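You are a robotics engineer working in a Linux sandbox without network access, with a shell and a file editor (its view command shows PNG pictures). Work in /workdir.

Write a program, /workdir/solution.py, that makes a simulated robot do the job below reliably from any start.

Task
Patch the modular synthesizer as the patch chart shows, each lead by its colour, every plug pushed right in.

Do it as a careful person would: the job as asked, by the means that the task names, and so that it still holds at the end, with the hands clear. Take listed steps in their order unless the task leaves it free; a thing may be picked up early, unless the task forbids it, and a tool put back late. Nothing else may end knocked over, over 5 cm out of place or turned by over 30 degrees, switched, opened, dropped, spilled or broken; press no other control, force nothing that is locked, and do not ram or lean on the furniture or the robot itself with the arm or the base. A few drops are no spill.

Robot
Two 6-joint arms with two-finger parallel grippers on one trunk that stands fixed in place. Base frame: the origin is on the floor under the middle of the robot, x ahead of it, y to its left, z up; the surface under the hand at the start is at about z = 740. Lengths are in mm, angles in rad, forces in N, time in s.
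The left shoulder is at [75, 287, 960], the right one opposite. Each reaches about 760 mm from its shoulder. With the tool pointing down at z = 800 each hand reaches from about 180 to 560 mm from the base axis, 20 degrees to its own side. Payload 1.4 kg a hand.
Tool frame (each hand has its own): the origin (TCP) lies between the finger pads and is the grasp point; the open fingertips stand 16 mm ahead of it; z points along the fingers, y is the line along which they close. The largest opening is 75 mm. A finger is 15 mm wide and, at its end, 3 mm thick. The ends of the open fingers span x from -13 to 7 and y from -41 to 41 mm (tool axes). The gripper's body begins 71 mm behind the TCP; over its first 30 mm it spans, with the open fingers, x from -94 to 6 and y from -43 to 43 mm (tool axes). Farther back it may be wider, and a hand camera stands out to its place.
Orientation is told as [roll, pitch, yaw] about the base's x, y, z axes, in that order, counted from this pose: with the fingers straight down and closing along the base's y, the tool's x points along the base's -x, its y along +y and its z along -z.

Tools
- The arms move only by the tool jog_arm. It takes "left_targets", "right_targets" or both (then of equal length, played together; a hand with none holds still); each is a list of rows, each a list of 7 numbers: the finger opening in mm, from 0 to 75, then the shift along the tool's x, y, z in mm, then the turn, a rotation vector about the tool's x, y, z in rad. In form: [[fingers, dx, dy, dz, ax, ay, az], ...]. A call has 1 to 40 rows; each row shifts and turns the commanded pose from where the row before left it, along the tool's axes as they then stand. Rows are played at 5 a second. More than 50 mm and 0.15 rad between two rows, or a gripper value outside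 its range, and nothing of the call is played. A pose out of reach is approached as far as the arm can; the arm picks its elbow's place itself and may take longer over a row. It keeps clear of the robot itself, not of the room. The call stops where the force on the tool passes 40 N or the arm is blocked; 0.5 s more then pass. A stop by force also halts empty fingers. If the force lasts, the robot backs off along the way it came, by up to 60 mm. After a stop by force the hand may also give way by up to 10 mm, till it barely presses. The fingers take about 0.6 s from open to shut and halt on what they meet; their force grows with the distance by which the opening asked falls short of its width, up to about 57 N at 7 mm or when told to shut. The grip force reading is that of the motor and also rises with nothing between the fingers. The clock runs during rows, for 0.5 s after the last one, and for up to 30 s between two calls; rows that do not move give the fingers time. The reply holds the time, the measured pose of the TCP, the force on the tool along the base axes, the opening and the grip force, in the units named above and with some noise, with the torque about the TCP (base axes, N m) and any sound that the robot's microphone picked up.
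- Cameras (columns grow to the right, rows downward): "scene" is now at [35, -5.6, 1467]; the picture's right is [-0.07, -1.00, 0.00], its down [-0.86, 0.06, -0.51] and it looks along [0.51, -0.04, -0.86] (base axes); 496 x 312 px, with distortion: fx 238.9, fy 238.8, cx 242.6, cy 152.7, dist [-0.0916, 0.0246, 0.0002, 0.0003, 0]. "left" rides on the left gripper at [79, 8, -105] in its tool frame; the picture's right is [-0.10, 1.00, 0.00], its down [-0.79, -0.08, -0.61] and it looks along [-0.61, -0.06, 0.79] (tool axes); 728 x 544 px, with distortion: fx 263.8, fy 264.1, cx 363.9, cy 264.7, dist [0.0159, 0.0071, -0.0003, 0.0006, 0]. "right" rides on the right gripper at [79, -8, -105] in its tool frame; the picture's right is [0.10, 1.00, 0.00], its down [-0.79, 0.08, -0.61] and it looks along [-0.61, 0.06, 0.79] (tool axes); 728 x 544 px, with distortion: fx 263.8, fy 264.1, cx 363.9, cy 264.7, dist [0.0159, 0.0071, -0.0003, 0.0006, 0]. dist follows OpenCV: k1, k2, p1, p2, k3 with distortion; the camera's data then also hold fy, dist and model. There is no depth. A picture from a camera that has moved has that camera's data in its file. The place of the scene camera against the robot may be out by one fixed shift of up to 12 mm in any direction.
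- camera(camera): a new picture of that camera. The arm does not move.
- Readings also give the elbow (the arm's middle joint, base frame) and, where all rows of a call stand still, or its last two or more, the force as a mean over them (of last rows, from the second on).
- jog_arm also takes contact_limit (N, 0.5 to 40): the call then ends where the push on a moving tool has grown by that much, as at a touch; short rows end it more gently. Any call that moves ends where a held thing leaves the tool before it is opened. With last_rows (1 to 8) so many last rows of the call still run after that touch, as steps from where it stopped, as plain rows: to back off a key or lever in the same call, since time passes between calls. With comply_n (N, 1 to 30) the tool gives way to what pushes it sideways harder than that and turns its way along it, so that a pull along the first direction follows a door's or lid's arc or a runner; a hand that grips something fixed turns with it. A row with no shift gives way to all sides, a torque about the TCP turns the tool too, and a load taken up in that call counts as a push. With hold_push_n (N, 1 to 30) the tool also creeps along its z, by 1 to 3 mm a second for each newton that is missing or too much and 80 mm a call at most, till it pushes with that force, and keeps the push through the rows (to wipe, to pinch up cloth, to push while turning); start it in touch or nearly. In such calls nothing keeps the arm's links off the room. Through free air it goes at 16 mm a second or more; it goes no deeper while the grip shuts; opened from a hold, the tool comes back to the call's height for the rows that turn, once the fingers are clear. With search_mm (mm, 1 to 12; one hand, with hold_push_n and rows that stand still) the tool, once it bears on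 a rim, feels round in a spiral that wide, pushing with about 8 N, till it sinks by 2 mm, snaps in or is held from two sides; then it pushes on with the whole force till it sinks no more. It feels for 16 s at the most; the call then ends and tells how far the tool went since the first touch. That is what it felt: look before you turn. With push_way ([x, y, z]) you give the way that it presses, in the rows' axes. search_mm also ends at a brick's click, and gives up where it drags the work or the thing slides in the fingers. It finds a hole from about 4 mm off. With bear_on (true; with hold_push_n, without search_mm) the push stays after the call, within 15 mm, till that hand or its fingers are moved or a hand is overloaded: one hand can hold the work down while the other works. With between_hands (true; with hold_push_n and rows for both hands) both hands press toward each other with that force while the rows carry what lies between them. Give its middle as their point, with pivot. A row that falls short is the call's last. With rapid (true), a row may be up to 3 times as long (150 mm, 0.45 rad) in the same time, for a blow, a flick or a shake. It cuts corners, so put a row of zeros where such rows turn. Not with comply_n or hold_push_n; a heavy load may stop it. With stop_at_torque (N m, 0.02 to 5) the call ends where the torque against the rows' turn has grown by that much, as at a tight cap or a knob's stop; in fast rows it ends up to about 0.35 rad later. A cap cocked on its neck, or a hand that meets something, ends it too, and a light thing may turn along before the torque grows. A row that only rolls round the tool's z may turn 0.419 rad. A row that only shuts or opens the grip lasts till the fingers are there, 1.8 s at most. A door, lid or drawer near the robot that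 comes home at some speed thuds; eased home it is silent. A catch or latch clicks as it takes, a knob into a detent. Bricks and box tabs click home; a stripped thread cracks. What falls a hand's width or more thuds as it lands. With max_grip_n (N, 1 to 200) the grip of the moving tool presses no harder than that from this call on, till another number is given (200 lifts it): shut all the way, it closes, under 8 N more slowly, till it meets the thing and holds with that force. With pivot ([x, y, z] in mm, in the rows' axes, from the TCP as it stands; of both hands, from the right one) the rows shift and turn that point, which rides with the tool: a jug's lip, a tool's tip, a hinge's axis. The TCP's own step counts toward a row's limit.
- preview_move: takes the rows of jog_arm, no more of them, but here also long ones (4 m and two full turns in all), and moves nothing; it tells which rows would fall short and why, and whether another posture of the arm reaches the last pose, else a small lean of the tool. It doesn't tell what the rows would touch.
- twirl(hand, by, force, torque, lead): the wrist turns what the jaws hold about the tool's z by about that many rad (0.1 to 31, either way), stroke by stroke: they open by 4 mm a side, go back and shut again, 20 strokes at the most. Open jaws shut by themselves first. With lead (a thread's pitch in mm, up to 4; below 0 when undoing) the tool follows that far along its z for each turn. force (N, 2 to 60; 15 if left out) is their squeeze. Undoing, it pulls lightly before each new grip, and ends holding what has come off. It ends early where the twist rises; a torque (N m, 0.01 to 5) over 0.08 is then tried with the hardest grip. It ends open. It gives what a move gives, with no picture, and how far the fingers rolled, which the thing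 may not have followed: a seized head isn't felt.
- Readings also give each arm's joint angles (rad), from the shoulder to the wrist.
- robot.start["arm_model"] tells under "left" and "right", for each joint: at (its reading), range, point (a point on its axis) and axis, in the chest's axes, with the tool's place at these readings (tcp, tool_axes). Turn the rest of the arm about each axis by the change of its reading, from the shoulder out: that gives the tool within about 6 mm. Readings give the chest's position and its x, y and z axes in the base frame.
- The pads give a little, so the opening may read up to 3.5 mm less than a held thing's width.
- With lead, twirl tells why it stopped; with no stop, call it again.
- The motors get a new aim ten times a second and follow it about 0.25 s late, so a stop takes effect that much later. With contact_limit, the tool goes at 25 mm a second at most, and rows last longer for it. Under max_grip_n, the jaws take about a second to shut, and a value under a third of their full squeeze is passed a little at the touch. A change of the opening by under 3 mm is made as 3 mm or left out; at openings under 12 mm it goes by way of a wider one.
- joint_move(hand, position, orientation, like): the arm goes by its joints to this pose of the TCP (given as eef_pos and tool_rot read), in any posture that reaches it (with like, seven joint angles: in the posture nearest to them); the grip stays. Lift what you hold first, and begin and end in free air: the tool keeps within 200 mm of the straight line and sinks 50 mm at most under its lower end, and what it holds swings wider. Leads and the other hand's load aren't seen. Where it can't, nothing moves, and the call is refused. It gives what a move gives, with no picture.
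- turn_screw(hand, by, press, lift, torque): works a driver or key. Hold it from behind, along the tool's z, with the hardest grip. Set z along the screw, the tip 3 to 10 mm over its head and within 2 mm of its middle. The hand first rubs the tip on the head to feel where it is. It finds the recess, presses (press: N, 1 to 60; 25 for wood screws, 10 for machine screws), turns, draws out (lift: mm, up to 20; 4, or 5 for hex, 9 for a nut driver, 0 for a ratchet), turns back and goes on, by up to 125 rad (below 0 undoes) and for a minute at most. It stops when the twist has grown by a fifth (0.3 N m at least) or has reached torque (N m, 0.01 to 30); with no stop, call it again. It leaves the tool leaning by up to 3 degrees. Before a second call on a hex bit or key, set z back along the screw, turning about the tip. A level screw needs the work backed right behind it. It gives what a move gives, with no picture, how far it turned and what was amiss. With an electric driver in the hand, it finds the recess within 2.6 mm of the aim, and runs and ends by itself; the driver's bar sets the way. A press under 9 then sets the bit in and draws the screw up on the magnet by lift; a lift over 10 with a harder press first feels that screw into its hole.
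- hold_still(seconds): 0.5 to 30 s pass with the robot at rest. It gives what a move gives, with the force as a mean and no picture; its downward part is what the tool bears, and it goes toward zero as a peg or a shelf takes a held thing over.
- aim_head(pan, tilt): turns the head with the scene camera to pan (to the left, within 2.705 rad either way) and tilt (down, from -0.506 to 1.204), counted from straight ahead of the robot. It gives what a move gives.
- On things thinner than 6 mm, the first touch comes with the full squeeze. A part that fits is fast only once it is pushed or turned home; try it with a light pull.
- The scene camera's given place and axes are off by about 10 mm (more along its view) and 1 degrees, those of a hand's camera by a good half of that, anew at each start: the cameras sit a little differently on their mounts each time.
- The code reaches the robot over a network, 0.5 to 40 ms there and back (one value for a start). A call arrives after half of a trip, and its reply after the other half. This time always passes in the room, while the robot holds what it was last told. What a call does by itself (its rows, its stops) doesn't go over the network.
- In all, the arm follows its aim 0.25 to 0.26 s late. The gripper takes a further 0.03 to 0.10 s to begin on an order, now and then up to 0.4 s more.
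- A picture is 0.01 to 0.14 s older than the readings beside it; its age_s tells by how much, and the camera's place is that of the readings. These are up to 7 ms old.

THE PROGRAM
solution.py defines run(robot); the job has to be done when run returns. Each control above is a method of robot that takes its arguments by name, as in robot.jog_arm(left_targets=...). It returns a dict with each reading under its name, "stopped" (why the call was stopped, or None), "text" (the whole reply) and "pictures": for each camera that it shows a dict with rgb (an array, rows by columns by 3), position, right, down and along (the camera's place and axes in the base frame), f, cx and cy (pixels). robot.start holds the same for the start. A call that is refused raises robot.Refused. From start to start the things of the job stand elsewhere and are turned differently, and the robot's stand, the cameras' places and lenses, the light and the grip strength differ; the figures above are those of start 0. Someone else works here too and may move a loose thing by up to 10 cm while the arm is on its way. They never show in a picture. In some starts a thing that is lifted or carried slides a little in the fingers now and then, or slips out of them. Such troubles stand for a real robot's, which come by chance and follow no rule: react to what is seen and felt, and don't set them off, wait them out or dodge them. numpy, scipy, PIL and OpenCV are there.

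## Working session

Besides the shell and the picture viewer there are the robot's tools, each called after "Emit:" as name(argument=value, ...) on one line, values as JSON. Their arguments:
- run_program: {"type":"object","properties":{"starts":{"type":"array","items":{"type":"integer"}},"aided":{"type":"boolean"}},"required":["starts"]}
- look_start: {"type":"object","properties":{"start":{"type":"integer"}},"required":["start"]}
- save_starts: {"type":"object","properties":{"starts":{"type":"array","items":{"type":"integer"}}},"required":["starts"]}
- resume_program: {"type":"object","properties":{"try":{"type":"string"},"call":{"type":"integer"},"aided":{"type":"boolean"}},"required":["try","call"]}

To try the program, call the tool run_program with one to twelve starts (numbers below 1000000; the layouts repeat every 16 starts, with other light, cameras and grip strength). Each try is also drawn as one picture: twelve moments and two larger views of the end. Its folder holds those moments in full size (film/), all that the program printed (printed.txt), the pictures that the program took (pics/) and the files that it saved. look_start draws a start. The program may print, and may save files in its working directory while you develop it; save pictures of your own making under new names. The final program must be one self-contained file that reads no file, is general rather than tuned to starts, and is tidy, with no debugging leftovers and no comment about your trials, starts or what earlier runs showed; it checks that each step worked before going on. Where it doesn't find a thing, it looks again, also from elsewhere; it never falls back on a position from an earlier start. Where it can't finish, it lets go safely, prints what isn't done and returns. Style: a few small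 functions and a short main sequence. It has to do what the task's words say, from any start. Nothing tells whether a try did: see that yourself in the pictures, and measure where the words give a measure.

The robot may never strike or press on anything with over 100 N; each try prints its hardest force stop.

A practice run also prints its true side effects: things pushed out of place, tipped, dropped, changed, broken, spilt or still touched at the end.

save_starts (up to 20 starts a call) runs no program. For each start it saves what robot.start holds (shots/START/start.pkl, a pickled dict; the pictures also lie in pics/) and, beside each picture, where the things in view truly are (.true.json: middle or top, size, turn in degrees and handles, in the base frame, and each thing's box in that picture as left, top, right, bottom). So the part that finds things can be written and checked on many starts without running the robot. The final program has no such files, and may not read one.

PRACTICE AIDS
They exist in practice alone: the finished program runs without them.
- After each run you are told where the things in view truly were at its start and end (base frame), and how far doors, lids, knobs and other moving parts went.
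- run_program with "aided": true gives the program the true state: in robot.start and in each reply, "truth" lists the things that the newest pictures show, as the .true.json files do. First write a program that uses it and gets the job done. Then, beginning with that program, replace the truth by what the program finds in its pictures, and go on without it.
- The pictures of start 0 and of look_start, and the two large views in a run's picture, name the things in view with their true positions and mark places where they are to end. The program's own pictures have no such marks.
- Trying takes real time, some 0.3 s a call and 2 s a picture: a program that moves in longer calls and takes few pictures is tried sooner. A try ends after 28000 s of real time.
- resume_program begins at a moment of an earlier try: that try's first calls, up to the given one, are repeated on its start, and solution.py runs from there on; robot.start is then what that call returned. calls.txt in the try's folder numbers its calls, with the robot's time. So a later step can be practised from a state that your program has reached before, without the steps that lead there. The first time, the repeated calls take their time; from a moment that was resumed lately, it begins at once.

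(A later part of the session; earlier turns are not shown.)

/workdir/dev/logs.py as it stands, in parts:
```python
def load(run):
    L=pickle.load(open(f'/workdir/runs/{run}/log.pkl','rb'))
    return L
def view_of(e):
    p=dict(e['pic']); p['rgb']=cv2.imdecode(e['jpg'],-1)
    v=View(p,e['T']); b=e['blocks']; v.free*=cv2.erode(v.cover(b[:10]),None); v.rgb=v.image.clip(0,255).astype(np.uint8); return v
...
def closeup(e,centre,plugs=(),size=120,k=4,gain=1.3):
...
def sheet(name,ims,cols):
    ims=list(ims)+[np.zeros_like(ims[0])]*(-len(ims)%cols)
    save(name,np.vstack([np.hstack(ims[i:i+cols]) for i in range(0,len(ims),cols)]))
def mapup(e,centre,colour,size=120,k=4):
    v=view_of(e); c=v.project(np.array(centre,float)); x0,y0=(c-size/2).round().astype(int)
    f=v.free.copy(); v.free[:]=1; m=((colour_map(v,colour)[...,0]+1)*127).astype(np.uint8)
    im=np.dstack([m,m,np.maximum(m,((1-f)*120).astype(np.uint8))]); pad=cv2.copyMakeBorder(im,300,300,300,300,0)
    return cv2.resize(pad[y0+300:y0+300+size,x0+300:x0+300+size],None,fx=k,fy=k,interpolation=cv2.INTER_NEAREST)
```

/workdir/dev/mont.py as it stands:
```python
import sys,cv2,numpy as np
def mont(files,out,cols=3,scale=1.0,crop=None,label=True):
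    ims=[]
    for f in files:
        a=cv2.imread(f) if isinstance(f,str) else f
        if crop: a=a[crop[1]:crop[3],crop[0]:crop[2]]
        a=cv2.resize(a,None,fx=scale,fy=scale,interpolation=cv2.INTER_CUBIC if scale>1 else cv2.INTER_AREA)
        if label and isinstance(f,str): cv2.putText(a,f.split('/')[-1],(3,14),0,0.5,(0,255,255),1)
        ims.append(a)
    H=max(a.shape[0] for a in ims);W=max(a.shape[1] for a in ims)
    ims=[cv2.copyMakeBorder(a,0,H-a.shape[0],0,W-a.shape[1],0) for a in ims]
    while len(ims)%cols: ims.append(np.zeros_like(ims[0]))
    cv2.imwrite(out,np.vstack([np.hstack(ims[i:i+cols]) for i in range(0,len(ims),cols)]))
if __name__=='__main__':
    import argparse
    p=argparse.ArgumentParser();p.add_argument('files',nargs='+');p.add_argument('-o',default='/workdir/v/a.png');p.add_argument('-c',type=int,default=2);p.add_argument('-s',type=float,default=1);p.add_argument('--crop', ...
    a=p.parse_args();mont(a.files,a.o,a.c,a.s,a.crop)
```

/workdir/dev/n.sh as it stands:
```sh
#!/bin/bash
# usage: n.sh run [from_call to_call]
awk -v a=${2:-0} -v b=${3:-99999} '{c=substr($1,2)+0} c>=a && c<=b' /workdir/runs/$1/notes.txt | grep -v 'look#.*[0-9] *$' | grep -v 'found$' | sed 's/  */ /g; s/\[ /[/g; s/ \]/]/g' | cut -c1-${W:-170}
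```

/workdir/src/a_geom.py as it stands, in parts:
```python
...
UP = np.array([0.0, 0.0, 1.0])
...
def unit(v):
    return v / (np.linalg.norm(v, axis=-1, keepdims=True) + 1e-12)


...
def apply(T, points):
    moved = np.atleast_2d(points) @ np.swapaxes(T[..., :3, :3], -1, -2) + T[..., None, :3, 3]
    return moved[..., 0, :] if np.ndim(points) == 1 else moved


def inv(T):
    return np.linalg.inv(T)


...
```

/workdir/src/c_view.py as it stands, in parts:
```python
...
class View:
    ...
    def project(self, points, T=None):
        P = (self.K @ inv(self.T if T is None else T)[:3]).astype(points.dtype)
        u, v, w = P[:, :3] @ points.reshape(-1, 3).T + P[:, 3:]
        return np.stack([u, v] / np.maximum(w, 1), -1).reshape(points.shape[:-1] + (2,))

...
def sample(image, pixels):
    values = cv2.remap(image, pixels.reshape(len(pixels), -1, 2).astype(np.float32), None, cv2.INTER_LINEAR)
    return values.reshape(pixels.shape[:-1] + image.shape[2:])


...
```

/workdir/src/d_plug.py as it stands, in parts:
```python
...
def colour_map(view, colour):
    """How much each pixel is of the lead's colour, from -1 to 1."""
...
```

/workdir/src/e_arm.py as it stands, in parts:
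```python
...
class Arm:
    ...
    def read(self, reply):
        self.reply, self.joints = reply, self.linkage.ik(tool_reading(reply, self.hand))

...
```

```bash
cd /workdir && for s in 5 11; do echo ---- $s; W=190 dev/n.sh 030_start$s | grep -v ' again \| strain '; done
```

```text
---- 5
[29 66s] ===== patch blue
[31 70s] found P([158.2 -175.9 -44.5] [0 -100 0] [91]) P([116.4 -175.3 -44.5] [1 -100 0] [80])
[33 73s] grasp right P([154.8 -175. -41.5] [0 -100 0] [93 88]) [90. 24. 180.]
[35 79s] look#14 r (20, 20, 0) UNPLACED
[35 79s] close P([158.1 -173.2 -44.5] [1 -100 0] [18 26 82])
[35 79s] true [-6.5 -4.1 -0.2] tilt 90 est 90
[40 94s] down P([-0.6 0.1 16.8] [-100 0 0] [18 26 82]) gap 0.0
[42 102s] ===== patch blue
[44 107s] found P([163.5 -175.2 -44.5] [5 -100 0] [92]) P([116.4 -175.1 -44.5] [1 -100 0] [76])
[46 110s] grasp right P([160.3 -174.5 -41.9] [5 -100 0] [93 87]) [135. 6. -36.]
[48 114s] look#17 r (8, 135, 0) UNPLACED
[48 114s] close P([162.3 -174.2 -44.5] [6 -100 0] [24 23 61])
[48 114s] true [-5.8 -2.4 -0.2] tilt 90 est 90
[54 130s] down P([3.3 -1.7 14.5] [57 -59 -58] [24 23 61]) gap 9.6
[58 144s] scene [86.3 -195.4 325.1] [-2.5 0. -0.6] b[81 -195 320]y190t83 b[159 -169 48]y23t7
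[63 162s] hanging
[67 165s] hanging P([-92.7 66.2 30.1] [-50 87 0] [60 56])
[71 177s] hanging
[76 203s] ===== patch red
[80 211s] found P([-84.5 -258.4 -44.5] [-5 -100 0] [92]) P([-42.7 -260.8 -44.5] [-4 -100 0] [88])
[82 214s] grasp right P([-84.6 -258.4 -44.5] [-5 -100 0] [92 89]) [90. 0. 180.]
[84 223s] look#27 r (7, 8, 1) UNPLACED
[84 223s] close P([-85.3 -258.3 -43.6] [-6 -100 0] [27 26 86])
[84 223s] true [-3.8 -2.5 -1.3] tilt 90 est 90
[90 234s] down P([-1.4 1.2 11.1] [-100 0 0] [27 26 86]) gap 9.6
[95 253s] scene [-67.6 -200. 277.] [-1.1 0.4 -13.2] r[-70 -199 278]y11t127
[97 257s] scene [-45.2 -195.3 351.3] [2.2 1.3 1.9] r[42 -226 69]y115t49 r[-47 -195 354]y10t135
[102 275s] hanging P([-164.6 5.4 17.5] [30 -26 -92] [64 73])
[102 275s] grasp left P([-164.6 5.4 17.5] [30 -26 -92] [64 73]) [60. -114. 0.]
[104 279s] look#30 l (25, 97, 0) UNPLACED
[104 279s] close P([-169.7 5.6 13.8] [43 -7 -90] [7 -3 75])
[104 279s] true [8.9 0.9 -2.6] tilt 24 est 26
[110 297s] down P([-2.2 2.7 11.1] [86 0 51] [7 -3 75]) gap 9.6
[118 321s] hanging P([-114.4 34.2 92.8] [67 -71 -19] [71 68])
[118 321s] grasp right P([-114.4 34.2 92.8] [67 -71 -19] [71 68]) [60. 18. 0.]
[119 325s] STOP ['r'] ['right hand out of reach, approached as far as the arm can: row 13 (row 13: the arm would meet the other arm; short by 6.0 mm and 0'] [82 19 172 81 156 -90]
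[123 331s] hanging
[127 341s] hanging P([-117.1 27.7 97.6] [85 -46 -25] [74 47])
[127 341s] grasp right P([-117.1 27.7 97.6] [85 -46 -25] [74 47]) [60. 54. 0.]
[129 346s] close P([-117.1 29.2 96.4] [64 -77 -1] [8 16 89])
[129 346s] true [-4.1 -4.2 2.2] tilt 77 est 90
[135 366s] down P([-2.5 -1.2 11.] [86 1 51] [8 16 89]) gap 0.0
[142 399s] ===== patch red
[144 405s] found P([-98.7 9.9 -44.5] [-88 48 0] [88]) P([-155.9 83.2 -44.5] [30 95 0] [85]) P([-18.9 333.1 -44.5] [-91 -41 0] [50])
[146 408s] grasp right P([-99.3 10.1 -44.2] [-87 49 -1] [87 75]) [90. 0. 180.]
[148 415s] close P([-100. 10.5 -44.4] [-86 50 0] [23 24 69])
[148 415s] true [-7.7 0.7 1.9] tilt 90 est 90
[153 424s] down P([-2. -0.7 10.9] [-100 0 0] [23 24 69]) gap 9.9
[158 444s] scene [-101.5 12.9 315.8] [0.2 -0.2 -1.5] r[-83 -4 86]y170t60 r[-109 14 321]y212t135
[163 460s] hanging
[167 463s] hanging P([-125. 0.8 85.6] [34 -75 -56] [50 52])
[167 463s] grasp left P([-125. 0.8 85.6] [34 -75 -56] [50 52]) [60. 96. 0.]
[169 472s] close P([-125.6 3.3 85.8] [37 -79 -50] [13 11 91])
[169 472s] true [5.3 -0.2 -4.1] tilt 59 est 60
[174 484s] down P([0.1 0.2 11.6] [86 1 50] [13 11 91]) gap 9.4
[182 509s] hanging P([-157.8 23.4 111.8] [86 -48 -15] [83 58])
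[182 509s] grasp right P([-157.8 23.4 111.8] [86 -48 -15] [83 58]) [60. 24. 0.]
[184 514s] close P([-159.6 21.6 112.9] [87 -47 -14] [23 17 88])
[184 514s] true [-3.6 -3.1 0.2] tilt 80 est 82
[189 525s] down P([-0.9 -1.2 10.9] [86 0 50] [23 17 88]) gap 9.6
[189 525s] ===== plug_in red
[189 525s] plan 0.0 [('left', 0), ('right', 5)]
[193 541s] true [14.1 -1.1 -4.9] tilt 3 est 1
[197 550s] landed [-7.5 0.4 -2.5]
[198 551s] drag [-6.2 -0.8 -3.2]
[199 552s] drag [-3.2 0.3 -3.6]
[200 553s] drag [-1.1 -0.5 -4.]
[201 554s] drag [0.3 -0.4 -4.3]
[202 560s] push 0 [6.9 -0.9 -6.4] [-0.2 -2.1 0.1]
[203 566s] push 1 [12.5 -0.4 -10.3] [-0.3 -1.5 0.2]
[206 575s] push 2 [5.1 -0.5 -16.5] [-0.2 0.4 0.1]
[211 584s] standing? 0 [0. 0. -6.2] [0.]
[212 588s] ===== second red
[216 601s] true [-8. -2.9 -0.5] tilt 0 est 1
[219 608s] landed [-8.2 -0.9 -2.9]
[220 609s] drag [-5.7 -0.4 -2.3]
[221 610s] drag [-1.3 -0.5 -2.4]
[222 611s] drag [2. 0.1 -4.3]
[223 617s] ['heard: snap']
[223 617s] push 0 [2.2 0.6 -15.9] [-0.1 0.1 -0.1]
[226 624s] standing? 5 [0. -0. 0.6] [0.5]
[227 627s] ===== end {0: 'red', 5: 'red'}
---- 11
[29 66s] ===== patch blue
[31 70s] found P([167.7 -184. -44.5] [28 -96 0] [92]) P([127.1 -195.1 -44.5] [29 -96 0] [91])
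[33 72s] grasp right P([125.8 -194.5 -42.9] [29 -96 0] [91 90]) [90. 12. 180.]
[35 79s] look#14 r (14, 24, 0) UNPLACED
[35 79s] close P([128.2 -193.6 -44.8] [27 -96 3] [21 22 81])
[35 79s] true [8.6 3.5 -1.4] tilt 90 est 92
[38 87s] down P([-0.1 -3.3 13.5] [-100 0 0] [21 22 81]) gap 9.6
[42 105s] scene [83.7 -197. 328.] [1. 0.3 0.8] b[95 -190 325]y-5t138
[47 124s] hanging
[51 127s] hanging P([-187. -1.4 0.9] [6 -26 -96] [70 68])
[51 127s] grasp left P([-187. -1.4 0.9] [6 -26 -96] [70 68]) [60. 102. 0.]
[52 134s] STOP ['l'] ["left hand out of reach, approached as far as the arm can: row 24 (row 24: the arm would meet the robot's body; short by 6.0 mm and"] [-106 10 241 -8 105 -55]
[56 142s] hanging
[61 168s] ===== patch blue
[65 177s] found P([-194.2 113. -44.5] [47 88 0] [84]) P([-129.8 64.1 -44.5] [64 77 1] [77])
[67 182s] grasp right P([-194. 112.5 -43.8] [49 87 3] [85 86]) [90. 0. 180.]
[69 188s] close P([-193.9 112.9 -44.4] [49 87 1] [25 26 78])
[69 188s] true [9.7 7.2 -1.4] tilt 90 est 90
[73 196s] down P([-2.7 -1.3 12.3] [-100 0 0] [25 26 78]) gap 9.6
[77 208s] scene [-49.3 193. 322.7] [-0.8 -0.9 -0.1] b[-43 201 320]y47t149
[82 226s] hanging
[86 230s] hanging P([-164.9 -14.4 6.8] [-16 96 21] [56 60])
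[90 243s] hanging
[95 268s] ===== patch red
[97 274s] found P([-41.8 305.2 -44.5] [-97 -23 0] [55])
[100 285s] again
[103 294s] found P([-84.8 -291.5 -44.5] [71 -70 0] [90]) P([-50.2 -271.2 -44.5] [73 -69 0] [88])
[105 298s] grasp right P([-84.8 -291.9 -44.5] [71 -70 0] [89 90]) [90. 0. 180.]
[107 303s] look#35 r (9, 53, 0) UNPLACED
[107 303s] close P([-89.1 -290.9 -40.] [70 -71 -1] [23 15 85])
[107 303s] true [16.3 3.1 -7.1] tilt 90 est 90
[112 314s] down P([-0.7 -0.9 11.6] [-100 0 1] [23 15 85]) gap 8.4
[116 331s] STOP ['r'] ['stopped in row 20 (right hand): the held thing left the tool; the commanded pose is now the measured one'] [15 -6 146 88 153 7]
[116 331s] ['heard: thud']
[117 331s] scene [-52. -195. 326.9] [-2.4 -0.5 -1.8] 
[117 331s] ===== patch red
[119 334s] found P([-51.2 304. -44.5] [-100 -5 0] [51])
[122 345s] again
[125 354s] found P([-150. -181.9 -44.5] [-47 88 0] [88]) P([-96.1 -182.8 -44.5] [35 94 0] [88]) P([-124.5 -237.3 -44.5] [33 -94 0] [45])
[127 357s] grasp right P([-150.6 -182.5 -42.4] [-46 89 0] [89 81]) [90. 0. 0.]
[129 365s] close P([-150.5 -182.7 -42.6] [-45 89 -2] [26 24 82])
[129 365s] true [8.2 7.6 -1.6] tilt 84 est 89
[134 376s] down P([-1.1 1.8 10.] [100 0 0] [26 24 82]) gap 9.6
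[139 394s] scene [-52.9 -195.9 328.] [-0.6 -0.8 -1.7] r[9 -202 94]y-77t7 r[-48 -191 325]y192t40
[144 412s] hanging P([-95.7 54.9 89.3] [-8 -11 -99] [72 84])
[144 412s] grasp left P([-95.7 54.9 89.3] [-8 -11 -99] [72 84]) [60. 84. 0.]
[146 417s] close P([-95.9 54.6 88.9] [-8 -10 -99] [22 25 87])
[146 417s] true [0.6 -2.4 -1.2] tilt 8 est 7
[151 430s] down P([-5.3 -0.4 10.8] [86 0 51] [22 25 87]) gap 9.9
[159 452s] hanging P([-147.3 58.1 118.7] [-39 9 -91] [82 50])
[159 452s] grasp right P([-147.3 58.1 118.7] [-39 9 -91] [82 50]) [60. -48. 0.]
[161 455s] close P([-147. 58.5 118.7] [-38 12 -92] [24 15 86])
[161 455s] true [7.2 4.2 -4.] tilt 24 est 23
[165 465s] down P([-2.6 0.8 10.9] [86 0 51] [24 15 86]) gap 9.6
[165 465s] ===== plug_in red
[165 465s] plan 0.0 [('right', 5), ('left', 0)]
[169 478s] true [9.8 5.6 -3.7] tilt 5 est 1
[174 487s] landed [-5.4 1.2 -0.7]
[175 488s] drag [-2.1 -0.4 -0.3]
[176 489s] drag [0.8 0.9 -3.]
[177 493s] STOP ['r'] ['stopped in row 20 (right hand): the force on the tool passed its limit at 40 N (the readings are from after the stop); the command'] [65 73 192 -61 163 11]
[177 493s] ['heard: snap']
[177 493s] push 0 [-1.6 2.5 -13.9] [-1.4 -0.7 0.2]
[180 500s] standing? 5 [-0.5 0.7 0.5] [0.9]
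[181 503s] ===== second red
[185 516s] true [2. -2.7 -1.1] tilt 1 est 2
[189 526s] landed [-6.8 0.3 -1.2]
[190 527s] drag [-3.4 0.4 -0.6]
[191 528s] drag [-0.4 -0.5 -2.3]
[192 534s] ['heard: snap']
[192 534s] push 0 [-0. -1.3 -12.8] [-0.4 -0.8 -0.1]
[195 541s] standing? 0 [0.1 0.3 0.5] [0.9]
[196 545s] ===== end {5: 'red', 0: 'red'}
```

View /workdir/runs/030_start4/film.png

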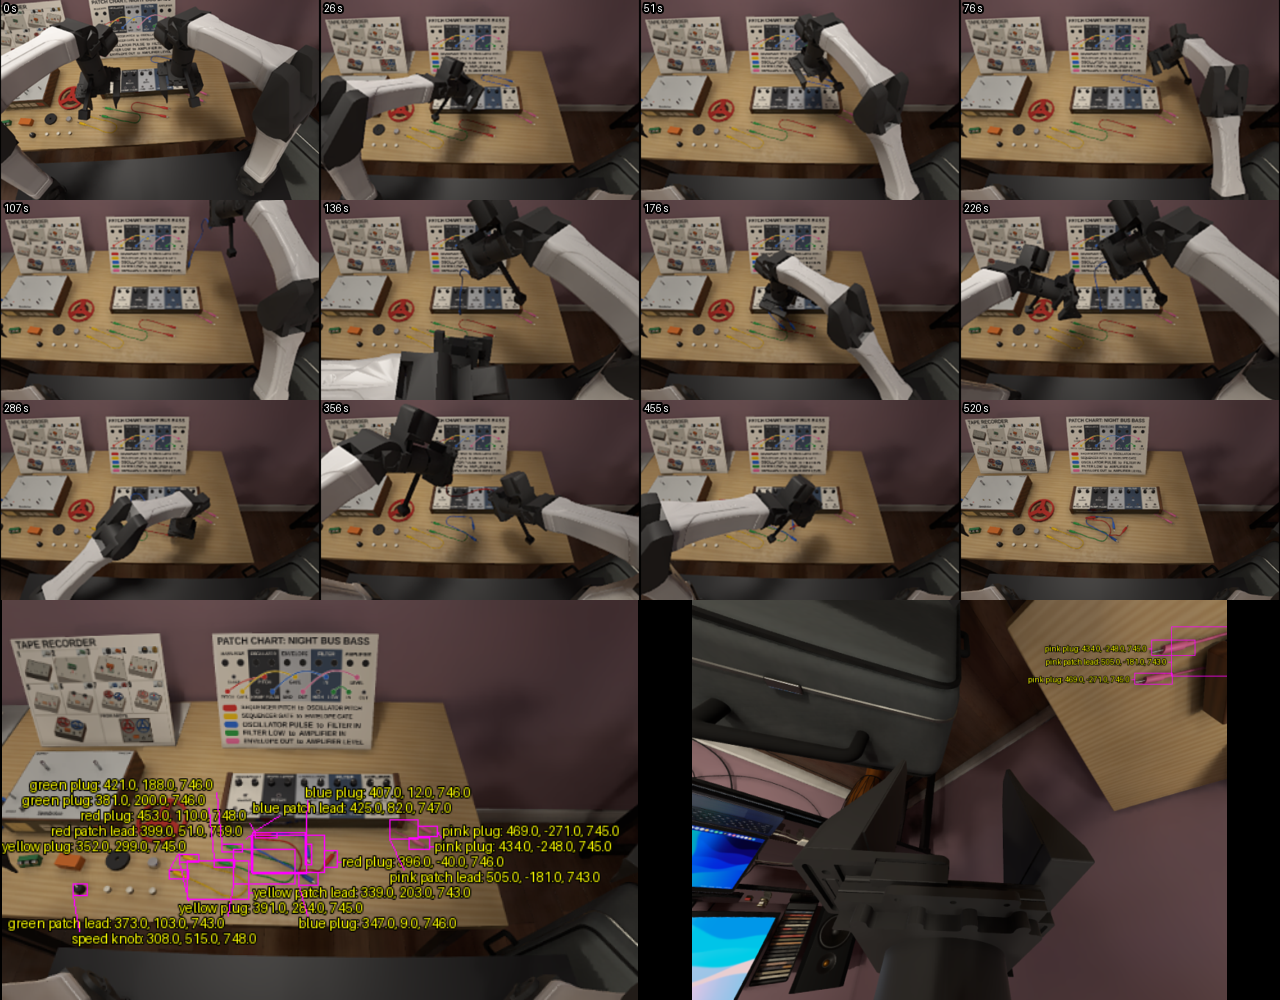

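```bash
cd /workdir && cat dev/v.py dev/lib.py dev/logs.py; grep -n 'look#\|hanging' runs/030_start4/notes.txt | sed -n 15,60p | cut -c1-150
```

```text
# usage: v.py run x y z size k idx...
exec(open('/workdir/dev/lib.py').read()); exec(open('/workdir/dev/logs.py').read())
a=sys.argv; L=load(a[1]); c=[float(x) for x in a[2:5]]; size,k=int(a[5]),int(a[6])
ims=[]
for i in a[7:]:
    im=closeup(L[int(i)],c,[],size,k,1.2)[::-1,::-1].copy(); cv2.putText(im,i,(4,16),0,0.6,(255,255,0),2); ims.append(im)
sheet('a.png',ims,min(len(ims),1500//(size*k)))
import glob,pickle,sys,time,os,json
sys.path.insert(0,'/workdir/dev')
for f in sorted(glob.glob('/workdir/src/[a-y]_*.py')): exec(compile(open(f).read(),f,'exec'))
from mont import mont
np.set_printoptions(precision=2,suppress=True,linewidth=170)
def load(run):
    L=pickle.load(open(f'/workdir/runs/{run}/log.pkl','rb'))
    return L
def view_of(e):
    p=dict(e['pic']); p['rgb']=cv2.imdecode(e['jpg'],-1)
    v=View(p,e['T']); b=e['blocks']; v.free*=cv2.erode(v.cover(b[:10]),None); v.rgb=v.image.clip(0,255).astype(np.uint8); return v
def save(name,rgb): cv2.imwrite('/workdir/v/'+name,np.ascontiguousarray(rgb[...,::-1]))
def closeup(e,centre,plugs=(),size=120,k=4,gain=1.3):
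    v=view_of(e); c=v.project(np.array(centre,float)); x0,y0=(c-size/2).round().astype(int)
    pad=cv2.copyMakeBorder(v.rgb,300,300,300,300,0); x0,y0=np.clip([x0,y0],-300,[728+300-size,544+300-size])
    im=cv2.resize(cv2.convertScaleAbs(pad[y0+300:y0+300+size,x0+300:x0+300+size],alpha=gain),None,fx=k,fy=k,interpolation=cv2.INTER_CUBIC)
    px=lambda p:((v.project(p)-[x0,y0]+0.5)*k).astype(np.int32)
    for p,col in zip(plugs,[(0,255,0),(0,255,255),(255,255,255)]*3):
        F=plug_frame(p.axis); a=np.linspace(0,6.28,20); ring=np.c_[np.cos(a),np.sin(a),0*a]@F.T
        for r,s0,s1 in((5.5,-13,13),(1.75,13,27)):
            cv2.polylines(im,[cv2.convexHull(px(np.vstack([p.along(s0)+r*ring,p.along(s1)+r*ring])))],True,col,1)
    for j in JACKS: cv2.drawMarker(im,tuple(int(x) for x in px(j)),(255,255,0),0,5)
    return im
def sheet(name,ims,cols):
    ims=list(ims)+[np.zeros_like(ims[0])]*(-len(ims)%cols)
    save(name,np.vstack([np.hstack(ims[i:i+cols]) for i in range(0,len(ims),cols)]))
def mapup(e,centre,colour,size=120,k=4):
    v=view_of(e); c=v.project(np.array(centre,float)); x0,y0=(c-size/2).round().astype(int)
    f=v.free.copy(); v.free[:]=1; m=((colour_map(v,colour)[...,0]+1)*127).astype(np.uint8)
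    im=np.dstack([m,m,np.maximum(m,((1-f)*120).astype(np.uint8))]); pad=cv2.copyMakeBorder(im,300,300,300,300,0)
    return cv2.resize(pad[y0+300:y0+300+size,x0+300:x0+300+size],None,fx=k,fy=k,interpolation=cv2.INTER_NEAREST)
20:[35 80s]   look#14 r (134, 163, 0) [ 0.4  0.1  0.   0.2  0.8 -0.3] 2 
25:[47 120s]   look#15 l (174, 190, 0) [0.7 0.1 0.2 0.5 0.4 0.7] 4 
26:[49 126s]   look#16 l (127, 135, 4) [-0.2 -0.1 -0.1  0.  -1.3  1.1] 2 
27:[49 126s] hanging
28:[51 128s]   look#17 l (126, 135, 4) [-0.1 -0.1  0.2 -0.3  1.4  0.9] 2 
29:[53 130s]   look#18 l (123, 135, 4) [-0.  -0.  -0.2  1.  -1.   0.8] 2 
30:[53 130s] hanging P([-106.8  71.6  50.8] [-49 85 22] [60 61])
31:[55 136s]   look#19 l (174, 190, 0) [ 0.3  0.1  0.  -0.1  1.1  0.3] 2 
33:[57 140s]   look#20 l (175, 178, 3) [ 0.  -0.   0.1 -0.8 -0.8  0.1] 0 
34:[57 140s] hanging
36:[64 170s]   look#21 r (101, 126, 7) [-0.1 -0.  -0.2  0.6 -1.7  0.1] 3 
38:[66 172s]   look#22 r (171, 171, 9) [-0.3 -0.2 -0.   0.2  1.2  0.2] 2 
40:[68 176s]   look#23 r (104, 104, 9) [-0.4 -0.2 -0.3 -1.1 -0.7 -1.1] 6 
44:[70 179s]   look#24 r (53, 75, 6) [-0.2 -0.2  0.4  0.6  0.3 -0.6] 3 
49:[84 220s]   look#25 l (173, 190, 0) [ 0.1  0.1  0.2 -0.1  0.4  0.5] 1 
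50:[86 226s]   look#26 l (125, 135, 5) [ 0.1  0.3 -0.1 -1.4  0.   0.7] 2 
51:[86 226s] hanging
52:[88 227s]   look#27 l (125, 135, 4) [ 0.1  0.1 -0.1 -0.1  0.3  0.5] 0 
53:[90 229s]   look#28 l (126, 135, 4) [-0.1 -0.1 -0.2  0.6 -1.5  0.4] 3 
54:[90 229s] hanging P([-116.5  43.6  92.1] [ 23 -59 -78] [54 53])
56:[92 238s]   look#29 l (123, 142, 1) [ 0.3 -0.3 -0.3  1.1  1.8 -0.6] 4 
59:[94 243s]   look#30 l (174, 190, 0) [ 0.1  0.   0.1 -0.2 -0.1  0.3] 0 
61:[96 247s]   look#31 l (177, 178, 3) [ 0.1 -0.1  0.2 -1.7 -0.2  0.1] 2 
62:[96 247s] hanging
64:[103 277s]   look#32 l (173, 177, 8) [ 0.2 -0.1  0.6  0.6 -0.9 -0.3] 5 
66:[105 280s]   look#33 l (118, 119, 7) [ 0.6 -0.1  0.5  0.2 -0.2 -0.1] 8 
70:[107 284s]   look#34 l (38, 46, 6) UNPLACED
75:[121 325s]   look#35 r (175, 190, 0) [-0.4 -0.   0.  -2.  -0.4  1.3] 3 
76:[123 331s]   look#36 r (130, 135, 5) [ 0.3 -0.1  0.   0.5  0.3  2. ] 3 
77:[123 331s] hanging P([-177.7  36.8  9.7] [ 11  8 -99] [72 74])
79:[125 338s]   look#37 r (92, 135, 0) [-0.1 -0.1 -0.   0.2 -0.3 -0.2] 0 
83:[136 370s]   look#38 l (172, 190, 2) [ 0.2  0.  -0.3  0.2  1.  -0.5] 2 
84:[138 374s]   look#39 l (130, 135, 3) [ 0.   0.1 -0.2 -0.6  0.   0.2] 1 
85:[138 374s] hanging P([-130.  -20.4 124.1] [ 16 97 -16] [81 73])
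88:[141 381s]   look#40 l (98, 103, 2) [ 0.3  0.  -0.1 -0.8 -1.   0.6] 2 
89:[143 384s]   look#41 l (159, 160, 5) [ 0.2  0.  -0.3  1.6  1.8 -0.5] 4 
90:[143 384s] hanging
91:[145 388s]   look#42 l (173, 190, 0) [ 0.2  0.   0.  -0.7 -0.7 -0.6] 1 
92:[147 393s]   look#43 l (135, 135, 5) [ 0.4  0.4 -0.1 -1.1  0.3  0.2] 5 
93:[147 393s] hanging P([-128.4 -18.2 125.2] [ 52 80 -29] [78 71])
97:[155 427s]   look#44 l (176, 177, 8) [ 0.1 -0.2  0.6  0.6 -1.6 -0.5] 5 
99:[157 430s]   look#45 l (105, 105, 8) [ 0.4 -0.3  0.6 -0.4 -0.5 -0.7] 7 
103:[159 437s]   look#46 l (17, 70, 0) UNPLACED
108:[171 473s]   look#47 r (176, 190, 0) [-0.3 -0.  -0.  -1.3 -0.5  0.7] 2 
109:[173 479s]   look#48 r (131, 135, 4) [ 0.1 -0.1  0.1  1.3  0.9  1.9] 4 
110:[173 479s] hanging
```

```bash
cd /workdir && cat > dev/w.py <<'E'
# usage: w.py run cols idx... whole pictures (upside-up as taken)
exec(open('/workdir/dev/lib.py').read()); exec(open('/workdir/dev/logs.py').read())
a=sys.argv; L=load(a[1]); ims=[]
for i in a[3:]:
    im=view_of(L[int(i)]).rgb[::-1,::-1].copy(); cv2.putText(im,i,(4,20),0,0.7,(255,255,0),2); ims.append(im)
sheet('a.png',ims,int(a[2]))
E
python dev/w.py 030_start4 2 15 16 25 26
```

```text
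(no output)
```

View /workdir/v/a.png

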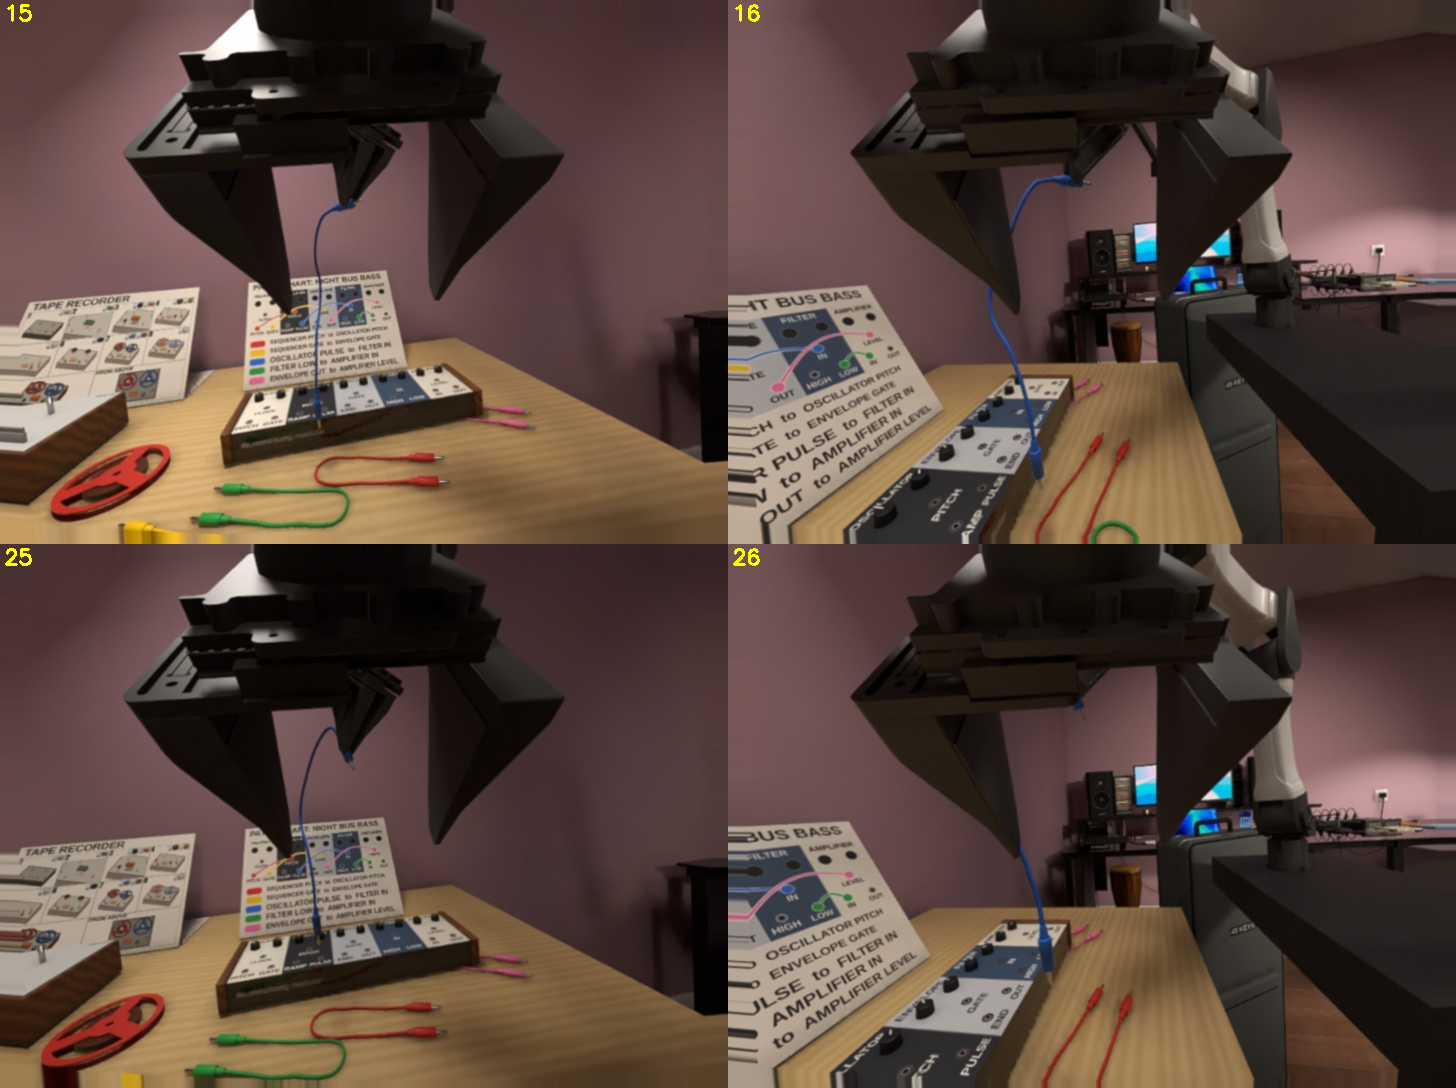

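```bash
cd /workdir && cat > dev/h.py <<'E'
# usage: h.py run colour size k idx...  close-ups + colour maps round the lowest true plug of this colour above the table
exec(open('/workdir/dev/lib.py').read()); exec(open('/workdir/dev/logs.py').read())
a=sys.argv; L=load(a[1]); colour=a[2]; size,k=int(a[3]),int(a[4]); A,B=[],[]
for i in a[5:]:
    e=L[int(i)]; P=[(apply(inv(e['panel']),np.array(t['centre'])),t['tilt']) for t in e['truth'] if t['name']==colour+' plug']
    P=[p for p in P if p[0][2]<250]
    if not P: continue
    c,t=min(P,key=lambda p:p[0][2]); print(i,c,t)
    im=closeup(e,c,[],size,k,1.2)[::-1,::-1].copy(); cv2.putText(im,i,(4,16),0,0.6,(255,255,0),2); A.append(im); B.append(mapup(e,c,colour,size,k)[::-1,::-1])
sheet('a.png',A+B,len(A))
E
python dev/h.py 030_start4 blue 70 3 15 16 17 18 25 26 28
```

```text
15 [-100.72   67.02   32.84] 3
16 [-101.11   66.72   33.87] 3
17 [-101.15   67.25   33.91] 3
18 [-101.12   66.96   34.41] 3
25 [-120.34   58.5    90.42] 3
26 [-120.86   58.51   90.62] 3
28 [-120.86   58.14   90.89] 3
```

View /workdir/v/a.png

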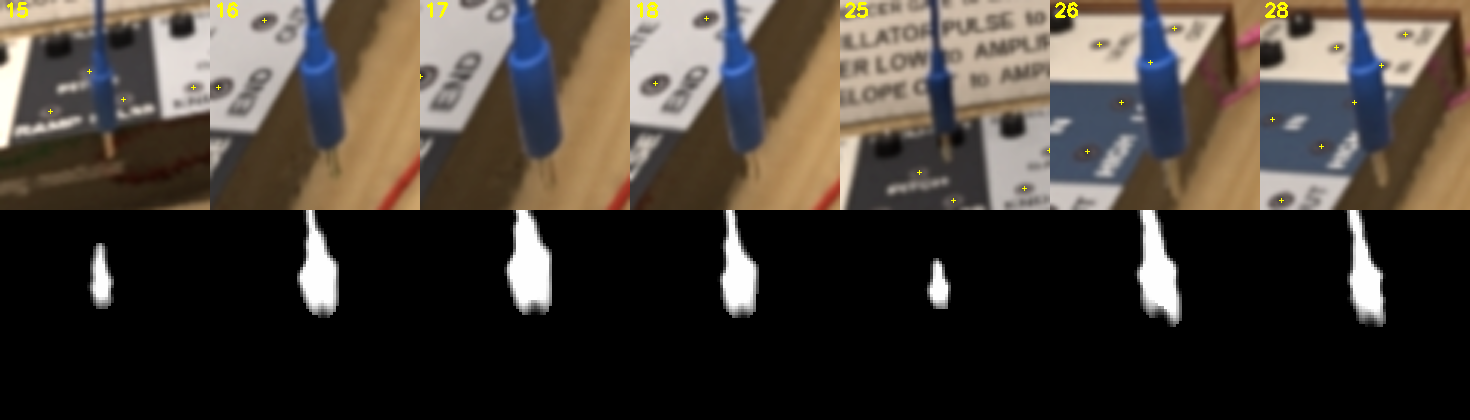

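```bash
cd /workdir && cat > dev/m25.py <<'E'
exec(open('/workdir/dev/lib.py').read()); exec(open('/workdir/dev/logs.py').read())
for run,idx,colour in (('030_start4',(15,16,17,25,26),'blue'),('030_start4',(36,37),'red'),('030_start5',(18,19,20,21),'blue'),('030_start11',(15,16,17),'blue')):
  L=load(run)
  for i in idx:
    e=L[i]; v=view_of(e); P=[(apply(inv(e['panel']),np.array(t['centre'])),t['tilt']) for t in e['truth'] if t['name']==colour+' plug']
    P=[p for p in P if p[0][2]<250]
    if not P: continue
    c,t=min(P,key=lambda p:p[0][2])
    cm=colour_map(v,colour)[...,0]; px=v.project(c).round().astype(int)
    n,lab,st,cen=cv2.connectedComponentsWithStats(np.uint8(cv2.distanceTransform(np.uint8(cm>0),2,5)>2))
    if n<2: print(i,'none'); continue
    k=1+np.argmin(np.linalg.norm(cen[1:]-px,axis=1)); 
    d=unit(v.project(c-5*UP)-v.project(c+5*UP)); sc=np.linalg.norm(v.project(c-5*UP)-v.project(c+5*UP))/10
    pts=cen[k]+np.outer(np.arange(-4,26,4)*sc,d)
    print(run,i,t,' '.join('(%d %d %d|%.2f %.2f)'%(*a,*b) for a,b in zip(sample(v.image,pts[None])[0],sample(v.tint,pts[None])[0])))
E
python dev/m25.py | sed 's/0\./\./g'
```

```text
030_start4 15 3 (33 55 98|-.41 .53) (37 61 111|-.44 .54) (34 54 94|-.39 .49) (30 44 71|-.30 .42) (31 42 64|-.24 .36) (33 43 61|-.22 .31) (35 45 61|-.21 .26) (36 45 60|-.18 .24)
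030_start4 16 3 (30 59 113|-.56 .59) (42 74 138|-.50 .57) (34 57 103|-.44 .53) (34 50 84|-.33 .45) (31 43 68|-.26 .39) (31 40 59|-.21 .33) (31 38 54|-.17 .29) (34 40 54|-.15 .24)
030_start4 17 3 (28 56 109|-.57 .60) (33 64 125|-.56 .61) (31 54 101|-.47 .55) (32 48 81|-.33 .47) (30 42 66|-.27 .39) (31 39 57|-.19 .31) (32 39 54|-.16 .28) (33 39 52|-.14 .25)
030_start4 25 3 (30 49 91|-.41 .55) (21 36 69|-.43 .55) (19 28 49|-.30 .45) (20 28 45|-.23 .39) (23 30 46|-.20 .35) (25 32 47|-.21 .30) (25 31 44|-.15 .28) (43 40 40|.08 .01)
030_start4 26 3 (26 55 109|-.60 .62) (45 78 142|-.48 .56) (30 51 93|-.44 .53) (28 44 75|-.36 .46) (27 38 61|-.26 .40) (27 36 55|-.23 .36) (29 38 56|-.20 .33) (31 39 58|-.20 .32)
030_start4 36 6 (90 24 15|1.11 -.31) (91 23 16|1.14 -.27) (89 23 13|1.14 -.38) (91 22 14|1.17 -.33) (89 24 12|1.11 -.45) (103 56 32|.56 -.46) (165 132 92|.21 -.34) (173 139 96|.21 -.35)
030_start4 37 6 (85 22 13|1.12 -.34) (88 21 12|1.17 -.40) (91 22 12|1.19 -.41) (97 24 13|1.19 -.39) (135 62 46|.71 -.27) (84 36 23|.74 -.37) (140 101 67|.32 -.37) (98 149 78|-.40 -.60)
030_start5 18 6 (30 46 80|-.35 .49) (35 51 89|-.32 .49) (32 45 77|-.26 .48) (31 42 69|-.24 .42) (31 41 65|-.23 .39) (30 40 63|-.24 .39) (30 40 61|-.22 .36) (32 41 60|-.20 .33)
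030_start5 19 6 (30 54 100|-.48 .56) (49 73 126|-.35 .50) (31 50 88|-.39 .50) (31 46 81|-.33 .50) (33 45 73|-.26 .43) (31 39 62|-.20 .39) (27 35 52|-.20 .33) (30 36 51|-.14 .28)
030_start5 20 6 (34 58 108|-.46 .55) (50 76 130|-.37 .50) (35 54 93|-.36 .49) (36 51 86|-.29 .46) (35 48 75|-.26 .40) (33 42 64|-.20 .37) (31 39 56|-.17 .32) (32 36 52|-.10 .29)
030_start5 21 6 (34 60 111|-.47 .55) (44 67 117|-.36 .51) (36 56 96|-.37 .48) (36 53 88|-.33 .45) (36 48 78|-.25 .41) (33 44 67|-.25 .36) (33 43 63|-.23 .32) (33 42 58|-.19 .28)
030_start11 15 6 (24 49 93|-.56 .57) (38 64 120|-.45 .56) (29 48 85|-.41 .52) (28 45 79|-.38 .49) (27 43 74|-.37 .47) (30 45 76|-.34 .45) (31 45 74|-.31 .43) (34 47 73|-.26 .38)
030_start11 16 6 (38 64 116|-.44 .54) (31 51 93|-.43 .52) (31 49 85|-.38 .49) (30 46 77|-.35 .45) (29 42 68|-.29 .43) (29 39 61|-.26 .37) (31 39 55|-.19 .29) (74 64 53|.13 -.16)
030_start11 17 6 (40 66 120|-.44 .54) (29 51 94|-.46 .53) (30 48 85|-.40 .50) (28 44 76|-.36 .47) (28 41 66|-.31 .42) (27 38 59|-.27 .38) (30 37 52|-.17 .28) (72 62 49|.12 -.20)
```

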